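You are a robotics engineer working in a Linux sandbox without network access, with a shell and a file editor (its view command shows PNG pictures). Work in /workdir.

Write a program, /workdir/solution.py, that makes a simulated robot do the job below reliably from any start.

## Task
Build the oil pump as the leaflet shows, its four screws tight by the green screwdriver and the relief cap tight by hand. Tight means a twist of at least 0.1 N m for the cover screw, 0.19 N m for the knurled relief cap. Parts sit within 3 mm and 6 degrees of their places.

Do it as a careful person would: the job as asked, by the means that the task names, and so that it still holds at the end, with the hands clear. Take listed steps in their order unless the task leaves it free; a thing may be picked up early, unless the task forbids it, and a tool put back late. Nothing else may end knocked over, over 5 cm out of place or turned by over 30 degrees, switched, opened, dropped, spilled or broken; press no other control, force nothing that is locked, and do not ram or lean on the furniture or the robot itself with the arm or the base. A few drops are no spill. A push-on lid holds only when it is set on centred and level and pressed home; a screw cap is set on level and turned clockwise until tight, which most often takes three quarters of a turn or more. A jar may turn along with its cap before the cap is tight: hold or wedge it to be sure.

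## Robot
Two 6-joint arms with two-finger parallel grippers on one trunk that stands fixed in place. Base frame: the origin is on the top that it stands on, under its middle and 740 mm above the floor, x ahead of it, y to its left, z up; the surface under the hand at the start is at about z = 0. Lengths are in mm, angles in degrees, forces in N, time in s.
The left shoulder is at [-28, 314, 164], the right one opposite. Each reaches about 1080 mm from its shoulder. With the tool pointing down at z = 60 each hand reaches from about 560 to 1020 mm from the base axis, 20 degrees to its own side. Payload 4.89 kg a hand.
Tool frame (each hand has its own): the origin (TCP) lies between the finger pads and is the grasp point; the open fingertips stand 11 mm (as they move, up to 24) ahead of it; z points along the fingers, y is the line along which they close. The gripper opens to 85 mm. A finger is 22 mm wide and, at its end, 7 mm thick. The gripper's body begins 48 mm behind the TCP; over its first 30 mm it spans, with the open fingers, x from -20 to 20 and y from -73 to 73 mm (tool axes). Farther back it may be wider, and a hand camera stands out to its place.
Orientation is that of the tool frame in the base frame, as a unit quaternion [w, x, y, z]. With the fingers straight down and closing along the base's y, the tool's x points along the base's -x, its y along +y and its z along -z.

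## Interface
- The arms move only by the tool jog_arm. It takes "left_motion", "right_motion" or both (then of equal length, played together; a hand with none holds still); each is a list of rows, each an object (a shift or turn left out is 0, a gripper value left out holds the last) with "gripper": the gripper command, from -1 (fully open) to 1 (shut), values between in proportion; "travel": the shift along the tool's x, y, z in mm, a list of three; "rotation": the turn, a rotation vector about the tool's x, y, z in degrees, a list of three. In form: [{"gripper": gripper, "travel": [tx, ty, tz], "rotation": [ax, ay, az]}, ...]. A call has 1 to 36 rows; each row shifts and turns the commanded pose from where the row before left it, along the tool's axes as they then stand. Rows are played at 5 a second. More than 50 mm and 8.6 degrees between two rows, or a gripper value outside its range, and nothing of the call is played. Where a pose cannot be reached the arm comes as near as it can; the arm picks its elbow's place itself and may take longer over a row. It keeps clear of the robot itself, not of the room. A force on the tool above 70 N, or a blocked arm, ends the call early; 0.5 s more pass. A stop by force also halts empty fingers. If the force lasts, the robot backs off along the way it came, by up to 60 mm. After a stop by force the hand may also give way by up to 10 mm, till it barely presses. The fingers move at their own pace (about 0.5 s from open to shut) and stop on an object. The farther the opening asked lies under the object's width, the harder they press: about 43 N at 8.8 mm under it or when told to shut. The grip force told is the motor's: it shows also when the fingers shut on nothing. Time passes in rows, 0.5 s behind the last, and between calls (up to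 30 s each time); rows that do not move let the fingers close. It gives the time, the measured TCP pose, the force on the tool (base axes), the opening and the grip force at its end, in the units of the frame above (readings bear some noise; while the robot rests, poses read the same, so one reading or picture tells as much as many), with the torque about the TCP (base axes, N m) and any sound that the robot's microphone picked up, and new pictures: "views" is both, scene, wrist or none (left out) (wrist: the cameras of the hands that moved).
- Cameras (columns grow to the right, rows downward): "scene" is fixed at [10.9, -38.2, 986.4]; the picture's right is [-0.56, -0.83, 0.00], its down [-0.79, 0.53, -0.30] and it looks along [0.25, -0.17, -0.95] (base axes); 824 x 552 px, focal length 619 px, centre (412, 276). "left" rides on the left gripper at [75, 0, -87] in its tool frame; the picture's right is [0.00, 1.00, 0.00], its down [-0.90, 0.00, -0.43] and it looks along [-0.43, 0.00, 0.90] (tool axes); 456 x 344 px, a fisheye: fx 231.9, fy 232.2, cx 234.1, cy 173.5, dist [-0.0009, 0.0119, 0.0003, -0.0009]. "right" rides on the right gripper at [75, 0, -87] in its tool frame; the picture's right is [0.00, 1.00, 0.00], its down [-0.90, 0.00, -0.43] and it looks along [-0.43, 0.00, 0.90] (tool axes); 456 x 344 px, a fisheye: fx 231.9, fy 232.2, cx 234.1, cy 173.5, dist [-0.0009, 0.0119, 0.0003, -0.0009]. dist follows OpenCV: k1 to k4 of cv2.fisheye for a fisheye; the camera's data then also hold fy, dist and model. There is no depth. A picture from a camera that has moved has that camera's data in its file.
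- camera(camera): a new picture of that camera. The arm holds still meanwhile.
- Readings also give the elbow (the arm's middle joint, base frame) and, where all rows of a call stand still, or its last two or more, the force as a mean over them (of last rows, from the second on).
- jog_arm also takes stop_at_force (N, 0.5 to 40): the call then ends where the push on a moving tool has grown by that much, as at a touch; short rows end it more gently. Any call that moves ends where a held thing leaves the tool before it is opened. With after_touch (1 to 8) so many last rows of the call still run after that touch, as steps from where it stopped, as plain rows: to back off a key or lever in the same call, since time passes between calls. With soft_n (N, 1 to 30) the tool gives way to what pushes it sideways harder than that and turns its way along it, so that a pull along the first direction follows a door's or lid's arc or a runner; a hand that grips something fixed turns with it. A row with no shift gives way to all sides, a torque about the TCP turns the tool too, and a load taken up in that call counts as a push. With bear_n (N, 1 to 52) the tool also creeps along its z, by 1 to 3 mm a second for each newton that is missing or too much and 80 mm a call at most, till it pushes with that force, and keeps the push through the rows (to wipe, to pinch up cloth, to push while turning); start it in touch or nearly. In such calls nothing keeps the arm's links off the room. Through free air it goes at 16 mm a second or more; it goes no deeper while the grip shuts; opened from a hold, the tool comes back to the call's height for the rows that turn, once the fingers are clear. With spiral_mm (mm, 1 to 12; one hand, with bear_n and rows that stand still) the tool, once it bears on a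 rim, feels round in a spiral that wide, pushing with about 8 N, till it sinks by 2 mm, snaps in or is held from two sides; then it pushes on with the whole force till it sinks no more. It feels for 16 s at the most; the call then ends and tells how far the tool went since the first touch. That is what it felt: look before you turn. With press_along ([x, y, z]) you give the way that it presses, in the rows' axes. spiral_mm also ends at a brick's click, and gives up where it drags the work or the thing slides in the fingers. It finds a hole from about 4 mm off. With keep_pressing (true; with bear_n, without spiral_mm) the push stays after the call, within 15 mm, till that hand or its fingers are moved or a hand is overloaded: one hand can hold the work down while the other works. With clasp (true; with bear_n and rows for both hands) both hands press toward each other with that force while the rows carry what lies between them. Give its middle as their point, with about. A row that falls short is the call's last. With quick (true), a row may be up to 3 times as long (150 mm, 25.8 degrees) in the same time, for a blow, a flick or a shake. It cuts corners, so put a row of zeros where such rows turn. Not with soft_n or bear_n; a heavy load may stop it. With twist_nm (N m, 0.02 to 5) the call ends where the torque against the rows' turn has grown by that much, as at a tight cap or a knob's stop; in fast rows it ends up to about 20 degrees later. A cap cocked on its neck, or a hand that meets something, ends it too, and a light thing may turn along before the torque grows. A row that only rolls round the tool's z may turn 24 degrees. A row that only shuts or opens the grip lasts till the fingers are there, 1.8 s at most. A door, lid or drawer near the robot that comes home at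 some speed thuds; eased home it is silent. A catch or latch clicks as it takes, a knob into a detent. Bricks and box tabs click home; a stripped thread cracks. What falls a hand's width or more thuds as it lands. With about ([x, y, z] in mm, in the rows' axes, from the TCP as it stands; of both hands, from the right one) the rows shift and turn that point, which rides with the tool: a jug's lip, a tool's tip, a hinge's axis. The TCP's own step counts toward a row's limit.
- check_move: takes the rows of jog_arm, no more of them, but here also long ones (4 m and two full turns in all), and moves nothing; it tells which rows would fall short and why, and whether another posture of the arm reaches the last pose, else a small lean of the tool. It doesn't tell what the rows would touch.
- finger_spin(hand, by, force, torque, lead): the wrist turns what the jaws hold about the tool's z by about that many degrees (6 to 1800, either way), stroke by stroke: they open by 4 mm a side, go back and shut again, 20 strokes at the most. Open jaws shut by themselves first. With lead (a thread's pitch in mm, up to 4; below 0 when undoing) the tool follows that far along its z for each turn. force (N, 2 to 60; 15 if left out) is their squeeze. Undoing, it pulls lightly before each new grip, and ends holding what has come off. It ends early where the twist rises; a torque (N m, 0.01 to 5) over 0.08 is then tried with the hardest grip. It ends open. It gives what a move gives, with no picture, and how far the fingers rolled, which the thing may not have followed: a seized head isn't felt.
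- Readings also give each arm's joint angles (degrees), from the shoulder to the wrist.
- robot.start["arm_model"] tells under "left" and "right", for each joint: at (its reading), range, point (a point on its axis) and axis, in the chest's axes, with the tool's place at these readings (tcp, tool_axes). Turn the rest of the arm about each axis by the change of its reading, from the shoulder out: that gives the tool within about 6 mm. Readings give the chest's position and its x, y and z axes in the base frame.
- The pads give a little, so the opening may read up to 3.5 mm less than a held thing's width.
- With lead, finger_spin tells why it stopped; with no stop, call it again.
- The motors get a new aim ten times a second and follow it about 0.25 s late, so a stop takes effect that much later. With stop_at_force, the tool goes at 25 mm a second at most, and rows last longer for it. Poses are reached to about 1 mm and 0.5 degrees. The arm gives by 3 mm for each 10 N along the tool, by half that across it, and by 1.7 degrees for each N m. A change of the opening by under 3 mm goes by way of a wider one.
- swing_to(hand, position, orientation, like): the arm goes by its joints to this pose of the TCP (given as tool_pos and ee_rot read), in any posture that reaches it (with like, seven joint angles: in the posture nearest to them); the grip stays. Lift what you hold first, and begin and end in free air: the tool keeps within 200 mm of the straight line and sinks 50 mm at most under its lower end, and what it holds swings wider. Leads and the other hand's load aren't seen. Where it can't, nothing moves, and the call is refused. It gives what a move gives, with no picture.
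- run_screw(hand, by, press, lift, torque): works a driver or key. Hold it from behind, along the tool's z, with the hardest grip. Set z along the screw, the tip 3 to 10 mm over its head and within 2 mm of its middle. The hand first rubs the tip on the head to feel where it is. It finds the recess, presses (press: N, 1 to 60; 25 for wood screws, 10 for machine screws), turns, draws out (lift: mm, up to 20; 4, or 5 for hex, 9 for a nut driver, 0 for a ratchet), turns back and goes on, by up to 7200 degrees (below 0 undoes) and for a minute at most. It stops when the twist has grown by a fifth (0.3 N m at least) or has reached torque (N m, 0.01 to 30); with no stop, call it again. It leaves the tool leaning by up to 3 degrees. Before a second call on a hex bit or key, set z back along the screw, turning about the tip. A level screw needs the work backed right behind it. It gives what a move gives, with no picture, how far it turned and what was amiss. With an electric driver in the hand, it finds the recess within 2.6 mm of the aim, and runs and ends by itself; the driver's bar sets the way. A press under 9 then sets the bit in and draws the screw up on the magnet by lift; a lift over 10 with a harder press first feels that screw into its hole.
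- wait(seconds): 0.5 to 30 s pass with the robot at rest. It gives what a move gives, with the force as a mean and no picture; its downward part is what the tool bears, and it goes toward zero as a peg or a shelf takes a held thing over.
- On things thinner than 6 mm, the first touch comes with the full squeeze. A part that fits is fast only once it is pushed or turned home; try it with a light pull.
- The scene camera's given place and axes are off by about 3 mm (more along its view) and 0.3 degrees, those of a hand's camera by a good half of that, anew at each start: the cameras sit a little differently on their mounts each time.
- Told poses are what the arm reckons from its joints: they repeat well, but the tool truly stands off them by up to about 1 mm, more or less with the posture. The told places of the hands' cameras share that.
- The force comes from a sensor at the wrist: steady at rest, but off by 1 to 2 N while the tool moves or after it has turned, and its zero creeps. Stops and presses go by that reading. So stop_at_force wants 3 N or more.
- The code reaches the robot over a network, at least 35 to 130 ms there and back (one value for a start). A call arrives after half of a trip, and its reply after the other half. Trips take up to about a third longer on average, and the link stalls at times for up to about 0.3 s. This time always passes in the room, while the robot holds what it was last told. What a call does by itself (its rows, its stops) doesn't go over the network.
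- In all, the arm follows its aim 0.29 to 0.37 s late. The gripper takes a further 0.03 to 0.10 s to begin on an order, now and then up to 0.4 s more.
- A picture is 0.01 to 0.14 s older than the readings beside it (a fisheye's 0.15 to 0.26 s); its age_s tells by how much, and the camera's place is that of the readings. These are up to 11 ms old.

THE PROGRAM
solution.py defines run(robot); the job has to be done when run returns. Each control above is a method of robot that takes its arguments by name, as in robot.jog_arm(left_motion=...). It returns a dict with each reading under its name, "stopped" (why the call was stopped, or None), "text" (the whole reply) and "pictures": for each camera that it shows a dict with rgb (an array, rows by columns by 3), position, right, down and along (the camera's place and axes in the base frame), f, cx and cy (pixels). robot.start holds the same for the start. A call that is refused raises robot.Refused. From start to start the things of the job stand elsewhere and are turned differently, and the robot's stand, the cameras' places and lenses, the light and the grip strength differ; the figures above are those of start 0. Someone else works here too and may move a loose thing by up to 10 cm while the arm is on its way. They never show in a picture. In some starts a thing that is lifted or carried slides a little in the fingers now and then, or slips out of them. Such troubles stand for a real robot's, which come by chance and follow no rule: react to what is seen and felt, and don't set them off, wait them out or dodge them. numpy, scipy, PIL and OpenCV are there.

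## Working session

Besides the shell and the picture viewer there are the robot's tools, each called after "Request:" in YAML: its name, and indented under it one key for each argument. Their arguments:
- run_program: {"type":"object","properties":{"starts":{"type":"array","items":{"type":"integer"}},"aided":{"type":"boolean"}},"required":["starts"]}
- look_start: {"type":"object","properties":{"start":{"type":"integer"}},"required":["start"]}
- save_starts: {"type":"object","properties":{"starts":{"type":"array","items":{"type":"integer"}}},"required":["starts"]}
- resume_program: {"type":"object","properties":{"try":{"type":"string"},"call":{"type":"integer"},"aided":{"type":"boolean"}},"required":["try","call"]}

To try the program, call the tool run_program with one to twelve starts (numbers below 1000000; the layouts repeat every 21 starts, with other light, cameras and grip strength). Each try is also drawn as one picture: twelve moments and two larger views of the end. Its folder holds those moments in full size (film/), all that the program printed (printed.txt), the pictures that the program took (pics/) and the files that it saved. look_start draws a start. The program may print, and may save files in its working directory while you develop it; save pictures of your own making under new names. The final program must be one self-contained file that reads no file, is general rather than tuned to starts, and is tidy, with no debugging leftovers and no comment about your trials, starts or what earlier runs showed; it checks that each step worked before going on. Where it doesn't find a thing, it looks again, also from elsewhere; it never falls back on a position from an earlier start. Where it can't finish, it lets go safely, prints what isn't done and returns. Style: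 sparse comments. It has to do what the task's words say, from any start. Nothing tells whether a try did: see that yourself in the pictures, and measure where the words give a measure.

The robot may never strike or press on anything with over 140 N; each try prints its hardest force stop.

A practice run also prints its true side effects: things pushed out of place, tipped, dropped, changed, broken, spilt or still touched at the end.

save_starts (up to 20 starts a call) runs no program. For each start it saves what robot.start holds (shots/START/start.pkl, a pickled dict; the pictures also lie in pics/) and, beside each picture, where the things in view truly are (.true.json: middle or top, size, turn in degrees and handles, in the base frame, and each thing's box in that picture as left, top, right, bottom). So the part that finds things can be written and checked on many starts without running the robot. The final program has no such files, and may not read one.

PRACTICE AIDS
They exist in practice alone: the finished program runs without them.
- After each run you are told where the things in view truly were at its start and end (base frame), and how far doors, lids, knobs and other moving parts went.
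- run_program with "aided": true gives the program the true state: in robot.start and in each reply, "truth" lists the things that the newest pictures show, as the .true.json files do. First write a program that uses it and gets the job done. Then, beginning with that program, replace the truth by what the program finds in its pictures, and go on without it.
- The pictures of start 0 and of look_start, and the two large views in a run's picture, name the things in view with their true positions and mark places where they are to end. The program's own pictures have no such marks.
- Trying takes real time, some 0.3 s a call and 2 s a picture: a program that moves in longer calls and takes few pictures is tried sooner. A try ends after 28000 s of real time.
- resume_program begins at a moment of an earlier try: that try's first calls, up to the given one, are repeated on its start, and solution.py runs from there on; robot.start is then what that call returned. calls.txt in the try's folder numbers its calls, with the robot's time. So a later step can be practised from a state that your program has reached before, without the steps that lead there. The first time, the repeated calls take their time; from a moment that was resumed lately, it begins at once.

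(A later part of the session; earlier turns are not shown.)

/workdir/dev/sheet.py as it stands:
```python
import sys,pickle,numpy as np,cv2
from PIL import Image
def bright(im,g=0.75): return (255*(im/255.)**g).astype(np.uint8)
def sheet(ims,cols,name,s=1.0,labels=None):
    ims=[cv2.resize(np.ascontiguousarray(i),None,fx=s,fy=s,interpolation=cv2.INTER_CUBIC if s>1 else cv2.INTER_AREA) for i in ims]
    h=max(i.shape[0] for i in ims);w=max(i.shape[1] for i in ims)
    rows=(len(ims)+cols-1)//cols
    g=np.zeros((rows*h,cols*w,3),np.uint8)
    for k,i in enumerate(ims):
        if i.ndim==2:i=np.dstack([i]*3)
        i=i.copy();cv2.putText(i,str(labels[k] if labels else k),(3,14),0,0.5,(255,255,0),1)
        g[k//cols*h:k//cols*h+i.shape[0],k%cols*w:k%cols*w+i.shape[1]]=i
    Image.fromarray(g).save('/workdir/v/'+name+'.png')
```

Request:
run_program:
  starts: [0,4,14,16,18,19]
  aided: true

```text
start 0: the program ran to its end; ended at 368 s after 221 calls; force stops 0; side effects: none; picture: runs/021_start0/film.png
truly, at the start (base frame, mm): dowel pin middle [260.0, -360.0, 25.0], turned -90.0 degrees; dowel pin middle [260.0, -398.0, 25.0], turned -90.0 degrees; gear housing middle [129.0, 46.0, 9.0], turned 29.0 degrees; long-shafted drive gear middle [312.0, -109.0, 25.0], turned -15.0 degrees; black idler gear middle [145.0, -109.0, 26.0], turned -109.0 degrees; pump cover middle [456.0, -123.0, 6.0], turned 92.0 degrees; bronze bush middle [179.0, -239.0, 10.0], turned -152.0 degrees; bronze bush middle [159.0, -193.0, 10.0], turned -88.0 degrees; relief piston middle [213.0, -443.0, 7.0], turned 92.0 degrees; relief spring middle [169.0, -321.0, 13.0], turned -52.0 degrees; cover screw middle [394.0, -302.0, 20.0], turned -45.0 degrees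; cover screw middle [388.0, -344.0, 20.0], turned 72.0 degrees; cover screw middle [500.0, -369.0, 20.0], turned 130.0 degrees; cover screw middle [303.0, -527.0, 20.0], turned 136.0 degrees; knurled relief cap middle [482.0, -263.0, 19.0], turned -134.0 degrees; oil pump leaflet middle [624.0, -162.0, 133.0], turned -89.0 degrees
truly, at the end (base frame, mm): dowel pin middle [260.0, -360.0, 25.0], turned -90.0 degrees; dowel pin middle [260.0, -398.0, 25.0], turned -90.0 degrees; gear housing middle [129.0, 46.0, 9.0], turned 29.0 degrees; long-shafted drive gear middle [312.0, -109.0, 25.0], turned -15.0 degrees; black idler gear middle [145.0, -109.0, 26.0], turned -109.0 degrees; pump cover middle [456.0, -123.0, 6.0], turned 92.0 degrees; bronze bush middle [179.0, -239.0, 10.0], turned -152.0 degrees; bronze bush middle [159.0, -193.0, 10.0], turned -88.0 degrees; relief piston middle [213.0, -443.0, 7.0], turned 92.0 degrees; relief spring middle [169.0, -321.0, 13.0], turned -52.0 degrees; cover screw middle [394.0, -302.0, 20.0], turned -45.0 degrees; cover screw middle [388.0, -344.0, 20.0], turned 72.0 degrees; cover screw middle [500.0, -369.0, 20.0], turned 130.0 degrees; cover screw middle [303.0, -527.0, 20.0], turned 136.0 degrees; knurled relief cap middle [482.0, -263.0, 19.0], turned -134.0 degrees; new bypass valve middle [263.0, 203.0, 20.0], turned -90.0 degrees
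[ 300. -184.] 9062.83
base 8 65.07906985282898 55.5
survey 35 264.50279927253723 215.3
FOLLOW right the arm fell short 286.9 ["right hand out of reach, approached as far as the arm can: row 7 (row 7: the arm would meet the robot's body; short by 8.0 mm and 1.0 degrees)"] [ -3.6 -25.6 147.3  96.7  91.  -92.6] [ -3. -27. 148.  97.  91. -93.] [-4.980e+01 -1.500e+01  1.051e+02  9.020e+01  9.010e+01  1.000e-01]
near 67 451.3509862422943 367.7

start 4: the program ran to its end; ended at 385 s after 231 calls; force stops 0; side effects: none; picture: runs/021_start4/film.png
truly, at the start (base frame, mm): dowel pin middle [260.0, -660.0, 25.0], turned -90.0 degrees; dowel pin middle [260.0, -698.0, 25.0], turned -90.0 degrees; gear housing middle [461.0, -354.0, 9.0], turned -115.0 degrees; long-shafted drive gear middle [372.0, -345.0, 34.0], turned 34.0 degrees; black idler gear middle [190.0, -522.0, 26.0], turned 166.0 degrees; pump cover middle [449.0, -526.0, 6.0], turned -126.0 degrees; bronze bush middle [523.0, -254.0, 10.0], turned -67.0 degrees; bronze bush middle [197.0, -406.0, 10.0], turned 167.0 degrees; relief piston middle [387.0, -432.0, 11.0], turned -110.0 degrees; relief spring middle [259.0, -826.0, 13.0], turned -129.0 degrees; cover screw middle [375.0, -628.0, 20.0], turned -55.0 degrees; cover screw middle [141.0, -709.0, 20.0], turned 71.0 degrees; cover screw middle [190.0, -696.0, 20.0], turned 7.0 degrees; cover screw middle [134.0, -791.0, 20.0], turned 17.0 degrees; knurled relief cap middle [232.0, -591.0, 19.0], turned -33.0 degrees; cartridge filter leaflet middle [624.0, 38.0, 133.0], turned -90.0 degrees
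truly, at the end (base frame, mm): dowel pin middle [260.0, -660.0, 25.0], turned -90.0 degrees; dowel pin middle [260.0, -698.0, 25.0], turned -90.0 degrees; gear housing middle [461.0, -354.0, 9.0], turned -115.0 degrees; long-shafted drive gear middle [372.0, -345.0, 34.0], turned 34.0 degrees; black idler gear middle [190.0, -522.0, 26.0], turned 166.0 degrees; pump cover middle [449.0, -526.0, 6.0], turned -126.0 degrees; bronze bush middle [523.0, -254.0, 10.0], turned -67.0 degrees; bronze bush middle [197.0, -406.0, 10.0], turned 167.0 degrees; relief piston middle [387.0, -432.0, 11.0], turned -110.0 degrees; relief spring middle [259.0, -826.0, 13.0], turned -129.0 degrees; cover screw middle [375.0, -628.0, 20.0], turned -55.0 degrees; cover screw middle [141.0, -709.0, 20.0], turned 71.0 degrees; cover screw middle [190.0, -696.0, 20.0], turned 7.0 degrees; cover screw middle [134.0, -791.0, 20.0], turned 17.0 degrees; knurled relief cap middle [232.0, -591.0, 19.0], turned -33.0 degrees; new filter element middle [337.0, -97.0, 47.0], turned -90.0 degrees
[ 300. -484.] 4552.8867
FOLLOW right the arm fell short 41.6 ['right hand out of reach, approached as far as the arm can: row 4 (row 4: the arm would meet the other arm; short by 21.0 mm and 4.0 degrees)'] [-35.4 -22.1  95.   73.   90.2   0.2] [-45. -22.  95.  73.  90.   0.] [ 69.3  43.9  62.6 131.1  93.9  98.3]
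base 8 59.29913854598999 52.4
survey 39 257.0295135974884 219.4
near 71 455.7240173816681 385.0

start 14: the program ran to its end; ended at 340 s after 212 calls; force stops 0; side effects: none; picture: runs/021_start14/film.png
truly, at the start (base frame, mm): dowel pin middle [210.0, -760.0, 25.0], turned -90.0 degrees; dowel pin middle [210.0, -798.0, 25.0], turned -90.0 degrees; gear housing middle [144.0, -633.0, 9.0], turned -99.0 degrees; long-shafted drive gear middle [237.0, -274.0, 16.0], turned -162.0 degrees; black idler gear middle [365.0, -524.0, 26.0], turned 2.0 degrees; pump cover middle [432.0, -540.0, 6.0], turned -88.0 degrees; bronze bush middle [342.0, -312.0, 10.0], turned 40.0 degrees; bronze bush middle [362.0, -593.0, 10.0], turned 80.0 degrees; relief piston middle [389.0, -637.0, 11.0], turned -121.0 degrees; relief spring middle [350.0, -637.0, 13.0], turned -31.0 degrees; cover screw middle [386.0, -678.0, 20.0], turned -154.0 degrees; cover screw middle [305.0, -821.0, 20.0], turned 131.0 degrees; cover screw middle [444.0, -774.0, 20.0], turned -140.0 degrees; cover screw middle [140.0, -860.0, 20.0], turned -43.0 degrees; knurled relief cap middle [317.0, -686.0, 19.0], turned -89.0 degrees; cartridge filter leaflet middle [574.0, -62.0, 133.0], turned -90.0 degrees
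truly, at the end (base frame, mm): dowel pin middle [210.0, -760.0, 25.0], turned -90.0 degrees; dowel pin middle [210.0, -798.0, 25.0], turned -90.0 degrees; gear housing middle [144.0, -633.0, 9.0], turned -99.0 degrees; long-shafted drive gear middle [237.0, -274.0, 16.0], turned -162.0 degrees; black idler gear middle [365.0, -524.0, 26.0], turned 2.0 degrees; pump cover middle [432.0, -540.0, 6.0], turned -88.0 degrees; bronze bush middle [342.0, -312.0, 10.0], turned 40.0 degrees; bronze bush middle [362.0, -593.0, 10.0], turned 80.0 degrees; relief piston middle [389.0, -637.0, 11.0], turned -121.0 degrees; relief spring middle [353.0, -697.0, 13.0], turned -32.0 degrees; cover screw middle [386.0, -678.0, 20.0], turned -154.0 degrees; cover screw middle [305.0, -821.0, 20.0], turned 131.0 degrees; cover screw middle [444.0, -774.0, 20.0], turned -140.0 degrees; cover screw middle [140.0, -860.0, 20.0], turned -43.0 degrees; knurled relief cap middle [317.0, -686.0, 19.0], turned -89.0 degrees; new filter element middle [287.0, -198.0, 47.0], turned -90.0 degrees
[ 248. -588.] 5419.689
base 6 49.21060395240784 40.9
FOLLOW right the arm fell short 174.0 ["right hand out of reach, approached as far as the arm can: row 9 (row 9: the arm would meet the robot's body; short by 11.0 mm and 5.0 degrees)"] [ 38.9 -27.6 137.4  77.7  98.9 -46. ] [ 13. -18. 136.  76.  93. -71.] [ -9.9 -25.1  75.2  49.9  90.    0.3]
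survey 34 229.19193291664124 186.2
near 66 420.0212917327881 339.9

start 16: the program ran to its end; ended at 374 s after 232 calls; force stops 0; side effects: none; picture: runs/021_start16/film.png
truly, at the start (base frame, mm): dowel pin middle [210.0, -660.0, 25.0], turned -90.0 degrees; dowel pin middle [210.0, -698.0, 25.0], turned -90.0 degrees; gear housing middle [388.0, -373.0, 9.0], turned -60.0 degrees; long-shafted drive gear middle [231.0, -408.0, 25.0], turned -174.0 degrees; black idler gear middle [397.0, -207.0, 26.0], turned -149.0 degrees; pump cover middle [423.0, -522.0, 6.0], turned -84.0 degrees; bronze bush middle [331.0, -200.0, 10.0], turned 174.0 degrees; bronze bush middle [179.0, -550.0, 10.0], turned -36.0 degrees; relief piston middle [358.0, -530.0, 11.0], turned -169.0 degrees; relief spring middle [90.0, -770.0, 13.0], turned -164.0 degrees; cover screw middle [270.0, -660.0, 24.0], turned -90.0 degrees; cover screw middle [326.0, -505.0, 20.0], turned 95.0 degrees; cover screw middle [135.0, -681.0, 20.0], turned -16.0 degrees; cover screw middle [270.0, -774.0, 24.0], turned -90.0 degrees; knurled relief cap middle [331.0, -582.0, 19.0], turned 23.0 degrees; cartridge filter leaflet middle [574.0, 38.0, 133.0], turned -90.0 degrees
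truly, at the end (base frame, mm): dowel pin middle [210.0, -660.0, 25.0], turned -90.0 degrees; dowel pin middle [210.0, -698.0, 25.0], turned -90.0 degrees; gear housing middle [388.0, -373.0, 9.0], turned -60.0 degrees; long-shafted drive gear middle [231.0, -408.0, 25.0], turned -174.0 degrees; black idler gear middle [397.0, -207.0, 26.0], turned -149.0 degrees; pump cover middle [423.0, -522.0, 6.0], turned -84.0 degrees; bronze bush middle [331.0, -200.0, 10.0], turned 174.0 degrees; bronze bush middle [179.0, -550.0, 10.0], turned -36.0 degrees; relief piston middle [358.0, -530.0, 11.0], turned -169.0 degrees; relief spring middle [90.0, -770.0, 13.0], turned -164.0 degrees; cover screw middle [270.0, -660.0, 24.0], turned -90.0 degrees; cover screw middle [326.0, -505.0, 20.0], turned 95.0 degrees; cover screw middle [135.0, -681.0, 20.0], turned -16.0 degrees; knurled relief cap middle [331.0, -582.0, 19.0], turned 23.0 degrees; new filter element middle [287.0, -97.0, 47.0], turned -90.0 degrees; new bypass valve middle [213.0, -97.0, 20.0], turned -90.0 degrees
[ 252. -488.] 5684.3145
base 8 60.813294887542725 50.2
survey 38 246.07582998275757 213.3
FOLLOW right the arm fell short 340.7 ["right hand out of reach, approached as far as the arm can: row 22 (row 22: the arm would meet the robot's body; short by 1.0 mm and 5.0 degrees)"] [-49.1 -27.4 146.8  94.7  85.6 -74.9] [-49. -27. 147.  95.  85. -80.] [ -9.7 -14.9 104.7  89.8  90.2   0.3]
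near 70 435.37076592445374 374.2

start 18: the program ran to its end; ended at 364 s after 224 calls; force stops 0; side effects: none; picture: runs/021_start18/film.png
truly, at the start (base frame, mm): dowel pin middle [210.0, -610.0, 25.0], turned -90.0 degrees; dowel pin middle [210.0, -648.0, 25.0], turned -90.0 degrees; gear housing middle [396.0, -161.0, 9.0], turned 24.0 degrees; long-shafted drive gear middle [53.0, -260.0, 34.0], turned 179.0 degrees; black idler gear middle [149.0, -149.0, 26.0], turned 7.0 degrees; pump cover middle [387.0, -376.0, 6.0], turned -80.0 degrees; bronze bush middle [253.0, -145.0, 10.0], turned 31.0 degrees; bronze bush middle [314.0, -360.0, 10.0], turned -138.0 degrees; relief piston middle [323.0, -640.0, 7.0], turned -93.0 degrees; relief spring middle [198.0, -772.0, 13.0], turned 94.0 degrees; cover screw middle [270.0, -610.0, 24.0], turned -90.0 degrees; cover screw middle [325.0, -698.0, 20.0], turned 107.0 degrees; cover screw middle [231.0, -781.0, 20.0], turned -93.0 degrees; cover screw middle [97.0, -731.0, 20.0], turned 57.0 degrees; knurled relief cap middle [369.0, -500.0, 19.0], turned 11.0 degrees; cartridge filter leaflet middle [574.0, 88.0, 133.0], turned -90.0 degrees
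truly, at the end (base frame, mm): dowel pin middle [210.0, -610.0, 25.0], turned -90.0 degrees; dowel pin middle [210.0, -648.0, 25.0], turned -90.0 degrees; gear housing middle [396.0, -161.0, 9.0], turned 24.0 degrees; long-shafted drive gear middle [53.0, -260.0, 34.0], turned 179.0 degrees; black idler gear middle [149.0, -149.0, 26.0], turned 7.0 degrees; pump cover middle [387.0, -376.0, 6.0], turned -80.0 degrees; bronze bush middle [253.0, -145.0, 10.0], turned 31.0 degrees; bronze bush middle [314.0, -360.0, 10.0], turned -138.0 degrees; relief piston middle [323.0, -640.0, 7.0], turned -93.0 degrees; relief spring middle [198.0, -772.0, 13.0], turned 94.0 degrees; cover screw middle [270.0, -610.0, 24.0], turned -90.0 degrees; cover screw middle [325.0, -698.0, 20.0], turned 107.0 degrees; cover screw middle [231.0, -781.0, 20.0], turned -93.0 degrees; cover screw middle [97.0, -731.0, 20.0], turned 57.0 degrees; knurled relief cap middle [369.0, -500.0, 19.0], turned 11.0 degrees; new filter element middle [287.0, -48.0, 47.0], turned -90.0 degrees
[ 244. -440.] 3760.0762
base 8 58.180813789367676 54.6
survey 37 229.5692069530487 197.8
near 69 422.0259928703308 363.8

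start 19: the program ran to its end; ended at 398 s after 223 calls; force stops 0; side effects: none; picture: runs/021_start19/film.png
truly, at the start (base frame, mm): dowel pin middle [260.0, -360.0, 25.0], turned -90.0 degrees; dowel pin middle [260.0, -398.0, 25.0], turned -90.0 degrees; gear housing middle [405.0, -98.0, 9.0], turned 159.0 degrees; long-shafted drive gear middle [319.0, 84.0, 34.0], turned -19.0 degrees; black idler gear middle [176.0, 2.0, 17.0], turned -95.0 degrees; pump cover middle [176.0, -128.0, 6.0], turned 40.0 degrees; bronze bush middle [148.0, 43.0, 10.0], turned 83.0 degrees; bronze bush middle [443.0, 8.0, 10.0], turned 135.0 degrees; relief piston middle [263.0, -542.0, 11.0], turned 63.0 degrees; relief spring middle [163.0, -258.0, 13.0], turned -152.0 degrees; cover screw middle [372.0, -287.0, 20.0], turned 50.0 degrees; cover screw middle [357.0, -353.0, 20.0], turned -37.0 degrees; cover screw middle [396.0, -475.0, 20.0], turned -8.0 degrees; cover screw middle [223.0, -521.0, 20.0], turned -29.0 degrees; knurled relief cap middle [386.0, -237.0, 19.0], turned 145.0 degrees; green cross screwdriver middle [467.0, -405.0, 15.0], turned -84.0 degrees
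truly, at the end (base frame, mm): dowel pin middle [260.0, -360.0, 25.0], turned -90.0 degrees; dowel pin middle [260.0, -398.0, 25.0], turned -90.0 degrees; gear housing middle [405.0, -98.0, 9.0], turned 159.0 degrees; long-shafted drive gear middle [319.0, 84.0, 34.0], turned -19.0 degrees; black idler gear middle [176.0, 2.0, 17.0], turned -95.0 degrees; pump cover middle [176.0, -128.0, 6.0], turned 40.0 degrees; bronze bush middle [148.0, 43.0, 10.0], turned 83.0 degrees; bronze bush middle [443.0, 8.0, 10.0], turned 135.0 degrees; relief piston middle [263.0, -542.0, 11.0], turned 63.0 degrees; relief spring middle [163.0, -258.0, 13.0], turned -152.0 degrees; cover screw middle [372.0, -287.0, 20.0], turned 50.0 degrees; cover screw middle [357.0, -353.0, 20.0], turned -37.0 degrees; cover screw middle [396.0, -475.0, 20.0], turned -8.0 degrees; cover screw middle [223.0, -521.0, 20.0], turned -29.0 degrees; knurled relief cap middle [478.0, -226.0, 19.0], turned 117.0 degrees; new filter element middle [337.0, 203.0, 47.0], turned -90.0 degrees
[ 300. -184.] 6969.5684
base 8 62.405922651290894 52.0
survey 35 264.3101568222046 220.1
near 67 475.2262647151947 397.5
```

```bash
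cd /workdir; for d in runs/021*; do echo $d; tail -n 8 $d/printed.txt | cut -c1-400; done
```

```text
runs/021_start0
[ 300. -184.] 9062.83
base 8 65.07906985282898 55.5
survey 35 264.50279927253723 215.3
FOLLOW right the arm fell short 286.9 ["right hand out of reach, approached as far as the arm can: row 7 (row 7: the arm would meet the robot's body; short by 8.0 mm and 1.0 degrees)"] [ -3.6 -25.6 147.3  96.7  91.  -92.6] [ -3. -27. 148.  97.  91. -93.] [-4.980e+01 -1.500e+01  1.051e+02  9.020e+01  9.010e+01  1.000e-01]
near 67 451.3509862422943 367.7
runs/021_start14
[ 248. -588.] 5419.689
base 6 49.21060395240784 40.9
FOLLOW right the arm fell short 174.0 ["right hand out of reach, approached as far as the arm can: row 9 (row 9: the arm would meet the robot's body; short by 11.0 mm and 5.0 degrees)"] [ 38.9 -27.6 137.4  77.7  98.9 -46. ] [ 13. -18. 136.  76.  93. -71.] [ -9.9 -25.1  75.2  49.9  90.    0.3]
survey 34 229.19193291664124 186.2
near 66 420.0212917327881 339.9
runs/021_start16
[ 252. -488.] 5684.3145
base 8 60.813294887542725 50.2
survey 38 246.07582998275757 213.3
FOLLOW right the arm fell short 340.7 ["right hand out of reach, approached as far as the arm can: row 22 (row 22: the arm would meet the robot's body; short by 1.0 mm and 5.0 degrees)"] [-49.1 -27.4 146.8  94.7  85.6 -74.9] [-49. -27. 147.  95.  85. -80.] [ -9.7 -14.9 104.7  89.8  90.2   0.3]
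near 70 435.37076592445374 374.2
runs/021_start18
[ 244. -440.] 3760.0762
base 8 58.180813789367676 54.6
survey 37 229.5692069530487 197.8
near 69 422.0259928703308 363.8
runs/021_start19
[ 300. -184.] 6969.5684
base 8 62.405922651290894 52.0
survey 35 264.3101568222046 220.1
near 67 475.2262647151947 397.5
runs/021_start4
[ 300. -484.] 4552.8867
FOLLOW right the arm fell short 41.6 ['right hand out of reach, approached as far as the arm can: row 4 (row 4: the arm would meet the other arm; short by 21.0 mm and 4.0 degrees)'] [-35.4 -22.1  95.   73.   90.2   0.2] [-45. -22.  95.  73.  90.   0.] [ 69.3  43.9  62.6 131.1  93.9  98.3]
base 8 59.29913854598999 52.4
survey 39 257.0295135974884 219.4
near 71 455.7240173816681 385.0
```

```bash
cd /workdir; ls; wc -l src/*.py dev/*.py exps/*.py; cat mk.sh last.sh
```

```text
dev
exps
last.sh
mk.sh
pics
runs
shots
solution.py
src
start0
v
   81 src/10_geom.py
   89 src/20_shapes.py
  101 src/30_arm.py
  235 src/40_robot.py
   37 src/45_grasp.py
   95 src/50_view.py
   80 src/55_look.py
   83 dev/exp.py
   36 dev/fitself.py
   32 dev/k0.py
   38 dev/lib0.py
   15 dev/off.py
   13 dev/sheet.py
   41 dev/vis0.py
   28 exps/collect.py
   19 exps/e1.py
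   11 exps/e2.py
   55 exps/e3.py
 1089 total
#!/bin/bash
# experiment build: library + dev helpers + given body
cd /workdir; cat src/[1-7]*.py dev/exp.py $1 > solution.py; python3 -c "import ast;ast.parse(open('solution.py').read())"
#!/bin/bash
cd /workdir; d=$(ls -d runs/*|tail -1); echo $d; cut -c1-${2:-420} $d/printed.txt | tail -${3:-150}
[ -f $d/pics.pkl ] && python3 - <<F
import sys;sys.path.insert(0,'dev')
from sheet import *
P=pickle.load(open('$d/pics.pkl','rb'))
sheet([bright(p['rgb'][40:300,78:378]) for p in P],${1:-6},'a',1,[str(i)+p.get('tag','') for i,p in enumerate(P)])
F
```

```bash
cd /workdir; cat src/10_geom.py src/20_shapes.py src/30_arm.py
```

```text
"""Builds the gear oil pump of the leaflet with two arms, guided by the hand cameras and by touch."""
import itertools

import cv2
import numpy as np
from scipy import ndimage
from scipy.spatial.distance import cdist
from scipy.spatial.transform import Rotation

X, Y, Z = np.eye(3)
HANDS = ("right", "left")
OTHER = {"right": "left", "left": "right"}


class Setback(Exception):
    """A step did not work out; it may be tried again."""


# ---------------------------------------------------------------- poses

def pose(p=(0, 0, 0), R=np.eye(3)):
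    T = np.eye(4)
    T[:3, :3], T[:3, 3] = R, p
    return T


def shift(x=0.0, y=0.0, z=0.0):
    return pose((x, y, z))


def turn(axis, degrees=1.0):
    return pose(R=Rotation.from_rotvec(np.asarray(axis, float) * degrees, degrees=True).as_matrix())


def inv(T):
    return np.linalg.inv(T)


def carry(T, points):
    return np.asarray(points, float) @ T[:3, :3].T + T[:3, 3]


def rotvec(R):
    return Rotation.from_matrix(R[:3, :3]).as_rotvec(degrees=True)


def norm(v):
    return np.linalg.norm(v, axis=-1)


def unit(v):
    return v / np.maximum(norm(v), 1e-9)[..., None]


def dot(a, b):
    return (a * b).sum(-1)


def angle(a, b):
    return np.degrees(np.arccos(np.clip(dot(unit(a), unit(b)), -1, 1)))


def heading(v):
    return np.degrees(np.arctan2(v[1], v[0]))


def wrap(degrees, period=360.0):
    return (degrees + period / 2) % period - period / 2


def between(A, B, t):
    return pose(A[:3, 3] + t * (B[:3, 3] - A[:3, 3]), (A @ turn(rotvec(inv(A) @ B), t))[:3, :3])


def aligned(axis, p=(0, 0, 0)):
    """The pose at p whose z lies along axis, by the least turn."""
    about = np.cross(Z, axis)
    return pose(p) @ turn(unit(about) if norm(about) > 1e-6 else X, angle(Z, axis))


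DOWN = turn(Y, 180)


# ---------------------------------------------------------------- shapes

def rod(radius, z0, z1, x=0.0, y=0.0):
    return [x, y, (z0 + z1) / 2, radius, radius, (z1 - z0) / 2, radius]


def slab(half_x, half_y, z0, z1, x=0.0, y=0.0, corner=4.0):
    return [x, y, (z0 + z1) / 2, half_x, half_y, (z1 - z0) / 2, corner]


# Each part stands on its origin, the way up that it is built in.
SHAPES = {
    "dowel": [rod(4, 0, 41)],
    "housing": [slab(29, 54, 0, 18)],
    "drive": [rod(6, 0, 11), rod(19, 11, 28), rod(6, 28, 67)],
    "idler": [rod(6, 0, 11), rod(19, 11, 28), rod(6, 28, 51)],
    "cover": [slab(29, 54, 0, 12)],
    "bush": [rod(9, 0, 11), rod(12.7, 11, 20)],
    "screw": [rod(3, 0, 36), rod(5.5, 36, 40)],
    "piston": [rod(7, 0, 22)],
    "spring": [rod(6.5, 0, 26)],
    "cap": [rod(16, 0, 38)],
    "driver": [rod(3, 0, 102), rod(12.5, 102, 127), rod(16, 127, 204)],
    "base": [slab(29, 54, 6, 28), slab(44.5, 98, 0, 6, -5.5, -23), slab(8, 14, 6, 22, y=-66, corner=0),
             rod(15, 6, 40, y=-92), rod(11, 40, 52, y=-92), slab(11, 6, 14, 28, -24, -92, 0)]
            + [rod(6, 6, 10, x, y) for x in (-41, 32) for y in (-113, 66)],
    "gear rack": [slab(57, 57, 0, 14, -10, 177)],
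    "pin rack": [slab(50, 76, 0, 14, -10, -230)] + [rod(6.5, 14, 22, 20, -173 - 38 * i) for i in range(4)],
    "neighbour": [slab(62, 32, 0, 16, 0, 390), rod(28, 16, 80, 37, 390), rod(14, 16, 55, -35, 390),
                  slab(70, 62, 0, 40, 5, 525), rod(40, 40, 132, 15, 525), slab(130, 300, 0, 90, 20, 900)],
    "trunk": [rod(52, 0, 90), slab(80, 28, 85, 112, -8), rod(17, 112, 900)],
}


class Thing:
    def __init__(self, kind, T):
        self.kind, self.T = kind, T
        self.solids = np.array(SHAPES[kind], float)
        self.low = (self.solids[:, :3] - self.solids[:, 3:6]).min(0)
        self.high = (self.solids[:, :3] + self.solids[:, 3:6]).max(0)
        self.length = self.high[2]
        self.built = False

    @property
    def middle(self):
        return carry(self.T, (self.low + self.high) / 2)

    @property
    def axis(self):
        return self.T[:3, 2]

    def distance(self, points):
        """Signed distance of points from the surface."""
        local = (points - self.T[:3, 3]) @ self.T[:3, :3]
        s = self.solids
        d = np.abs(local[..., None, :] - s[:, :3]) - s[:, 3:6]
        dx, dy = d[..., 0] + s[:, 6], d[..., 1] + s[:, 6]
        flat = np.hypot(np.maximum(dx, 0), np.maximum(dy, 0)) + np.minimum(np.maximum(dx, dy), 0) - s[:, 6]
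        up = d[..., 2]
        return (np.hypot(np.maximum(flat, 0), np.maximum(up, 0)) + np.minimum(np.maximum(flat, up), 0)).min(-1)

    def skin(self, step=8.0):
        """Points on the side walls, in the thing's own frame."""
        rings = []
        for s in self.solids:
            outline = rim(s, step)[0]
            for z in np.linspace(-s[5], s[5], int(2 * s[5] / step) + 2):
                rings.append(outline + (s[2] + z) * Z)
        return np.vstack(rings)


def rim(solid, step):
    """Points and outward normals round a solid's cross-section, at height 0."""
    x, y, _, hx, hy, _, r = solid
    points, normals = [], []
    corners = np.array([[1, 1, 0], [-1, 1, 0], [-1, -1, 0], [1, -1, 0]]) * [hx - r, hy - r, 0]
    for i in range(4):
        n = max(int(r * np.pi / 2 / step + 0.5), 1 if hx > r else 3)
        for a in (i + (np.arange(n) + 0.5) / n) * np.pi / 2:
            normals.append([np.cos(a), np.sin(a), 0])
            points.append(corners[i] + r * np.array(normals[-1]))
        side = corners[(i + 1) % 4] - corners[i]
        n = int(norm(side) / step + 0.5)
        for t in (np.arange(n) + 0.5) / max(n, 1):
            normals.append(np.cross(unit(side), Z))
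            points.append(corners[i] + t * side + r * normals[-1])
    return np.array(points) + [x, y, 0], np.array(normals)


# ---------------------------------------------------------------- arms

MIRROR = {"right": np.array([1.0, 1, 1]), "left": np.array([1.0, -1, 1])}
SHOULDER = np.array([60.0, -420, 163.9])
UPPER, FORE, SIDE, WRIST, TOOL = 425.0, 392.0, 134.0, 100.0, 242.0
JOINT_LOW = np.array([-165.0, -92, 12, -62, 15, -171])
JOINT_HIGH = np.array([165.0, 108, 155.5, 269, 165, 171])
CAMERA = np.array([75.0, 0, -87])
GAZE = unit(np.array([-0.43, 0, 0.903]))


def links(hand, q):
    """Tool poses, and the links as capsules (start, end, radius), for rows of joint angles."""
    q = np.radians(np.atleast_2d(q))
    ahead = np.stack([np.cos(q[:, 0]), np.sin(q[:, 0]), 0 * q[:, 0]], -1)
    side = np.cross(Z, ahead)
    lift, bend, pitch, swing, roll = (q[:, i, None] for i in range(1, 6))
    upper = np.sin(lift) * ahead + np.cos(lift) * Z
    fore = np.sin(lift + bend) * ahead + np.cos(lift + bend) * Z
    out = np.cos(lift + bend - pitch) * ahead - np.sin(lift + bend - pitch) * Z
    z = np.sin(swing) * np.cross(side, out) + np.cos(swing) * side
    x = -out * np.cos(roll) - np.cross(z, out) * np.sin(roll)
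    S = SHOULDER + 0 * ahead
    E = S + UPPER * upper
    V = E + FORE * fore
    W = V + SIDE * side + WRIST * out
    m = MIRROR[hand]
    capsules = [(S - 164 * Z, S - 100 * Z, 76), (S - 100 * Z, S + 20 * Z, 60),
                (S + 38 * side, S + 158 * side, 60), (S + 138 * side, E + 138 * side, 50),
                (E + 27 * side, E + 147 * side, 58), (E + 7 * side, V + 7 * side, 40),
                (V - 13 * side, V + 127 * side, 41), (W - 110 * out, W + 10 * out, 41),
                (W - 20 * z, W + 90 * z, 40)]
    T = np.tile(np.eye(4), (len(q), 1, 1))
    T[:, :3] = np.stack([x * m, np.cross(z * m, x * m), z * m, (W + TOOL * z) * m], -1)
    return T, [(a * m, b * m, r) for a, b, r in capsules]


def joints(hand, T):
    """Joint angles for tool poses; NaN where out of reach."""
    T = np.reshape(T, (-1, 4, 4))
    x, z, p = (T[:, :3, i] * MIRROR[hand] for i in (0, 2, 3))
    W = p - TOOL * z - SHOULDER
    radius = np.hypot(W[:, 0], W[:, 1])
    with np.errstate(invalid="ignore"):
        pan = np.arctan2(W[:, 1], W[:, 0]) - np.arcsin(SIDE / np.where(radius > 150, radius, np.nan))
        ahead = np.stack([np.cos(pan), np.sin(pan), 0 * pan], -1)
        side = np.cross(Z, ahead)
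        out = unit(np.cross(z, side))
        u, v = dot(W - WRIST * out, ahead), (W - WRIST * out)[:, 2]
        bend = np.arccos((u * u + v * v - UPPER ** 2 - FORE ** 2) / (2 * UPPER * FORE))
        lift = np.arctan2(u, v) - np.arctan2(FORE * np.sin(bend), UPPER + FORE * np.cos(bend))
        pitch = lift + bend - np.arctan2(-out[:, 2], dot(out, ahead))
        roll = np.arctan2(-dot(x, np.cross(z, out)), -dot(x, out))
        q = np.degrees(np.stack([pan, lift, bend, pitch, np.arccos(dot(z, side)), roll], -1))
        middle = (JOINT_LOW + JOINT_HIGH) / 2
        q = wrap(q - middle) + middle
        q[~((q >= JOINT_LOW) & (q <= JOINT_HIGH)).all(1)] = np.nan
    return q


def fingertip(gap):
    """How far the fingertips stand ahead of the TCP."""
    return np.sqrt(57.15 ** 2 - (gap / 2 - 5.4) ** 2) - 32.5


def gripper_balls(gap):
    """The gripper as rows of x, y, z, radius and wanted margin, in the tool frame."""
    tip, y = fingertip(gap), gap / 2
    finger = [(x, y + 3.7, tip - z, 3.7, 0) for x in (-7.3, 0, 7.3) for z in (3.7, 10, 17.5, 25, 33)]
    finger += [(x, y + t, tip - 0.5, 0.3, 0) for x in (-10.3, 10.3) for t in (0.5, 7)]
    finger += [(x, y + 9.5, tip - z, 4, 0) for x in (-4, 4) for z in (11, 18, 25, 33)]
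    knuckle = np.array([58 + gap * 0.1, -66 - gap * 0.27])
    heel, inner = np.array([y + 26, tip - 50]), np.array([y + 8, tip - 45])
    for x in (-9, 9):
        finger += [(x, *p, 8, 1) for p in np.linspace(heel, knuckle, 5)]
        finger += [(x, *(heel + inner) / 2, 8, 1)]
        finger += [(x * 1.3, *p, 8, 1) for p in np.linspace(inner, (13, -81), 5)[:4]]
    body = [(0, s, -68, 21, 2) for s in (-14, 14)] + [(0, s, -86, 22, 2) for s in (-24, 24)]
    body += [(0, 0, z, 40, 3) for z in (-118, -140)]
    body += [(-40, s, z, 16, 3) for s in (-10, 10) for z in (-93, -110, -127)]
    body += [(83, 0, -100, 26, 3), (52, 0, -117, 14, 3)]
    finger = np.array(finger)
    return np.vstack([finger, finger * [1, -1, 1, 1, 1], body])


def link_balls(capsules):
    counts = (0, 0, 3, 9, 3, 11, 4, 4, 4)
    centres = [a + t * (b - a) for (a, b, _), n in zip(capsules, counts) for t in np.linspace(0, 1, n)]
    radii = [r for (_, _, r), n in zip(capsules, counts) for _ in range(n)]
    return np.stack(centres, 1), np.array(radii, float)


def capsule_distance(points, capsules):
    nearest = np.inf
    for a, b, r in capsules:
        a, ab = a[:, None], (b - a)[:, None]
        t = np.clip(dot(points - a, ab) / dot(ab, ab), 0, 1)
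        nearest = np.minimum(nearest, norm(points - a - t[..., None] * ab) - r)
    return nearest
```

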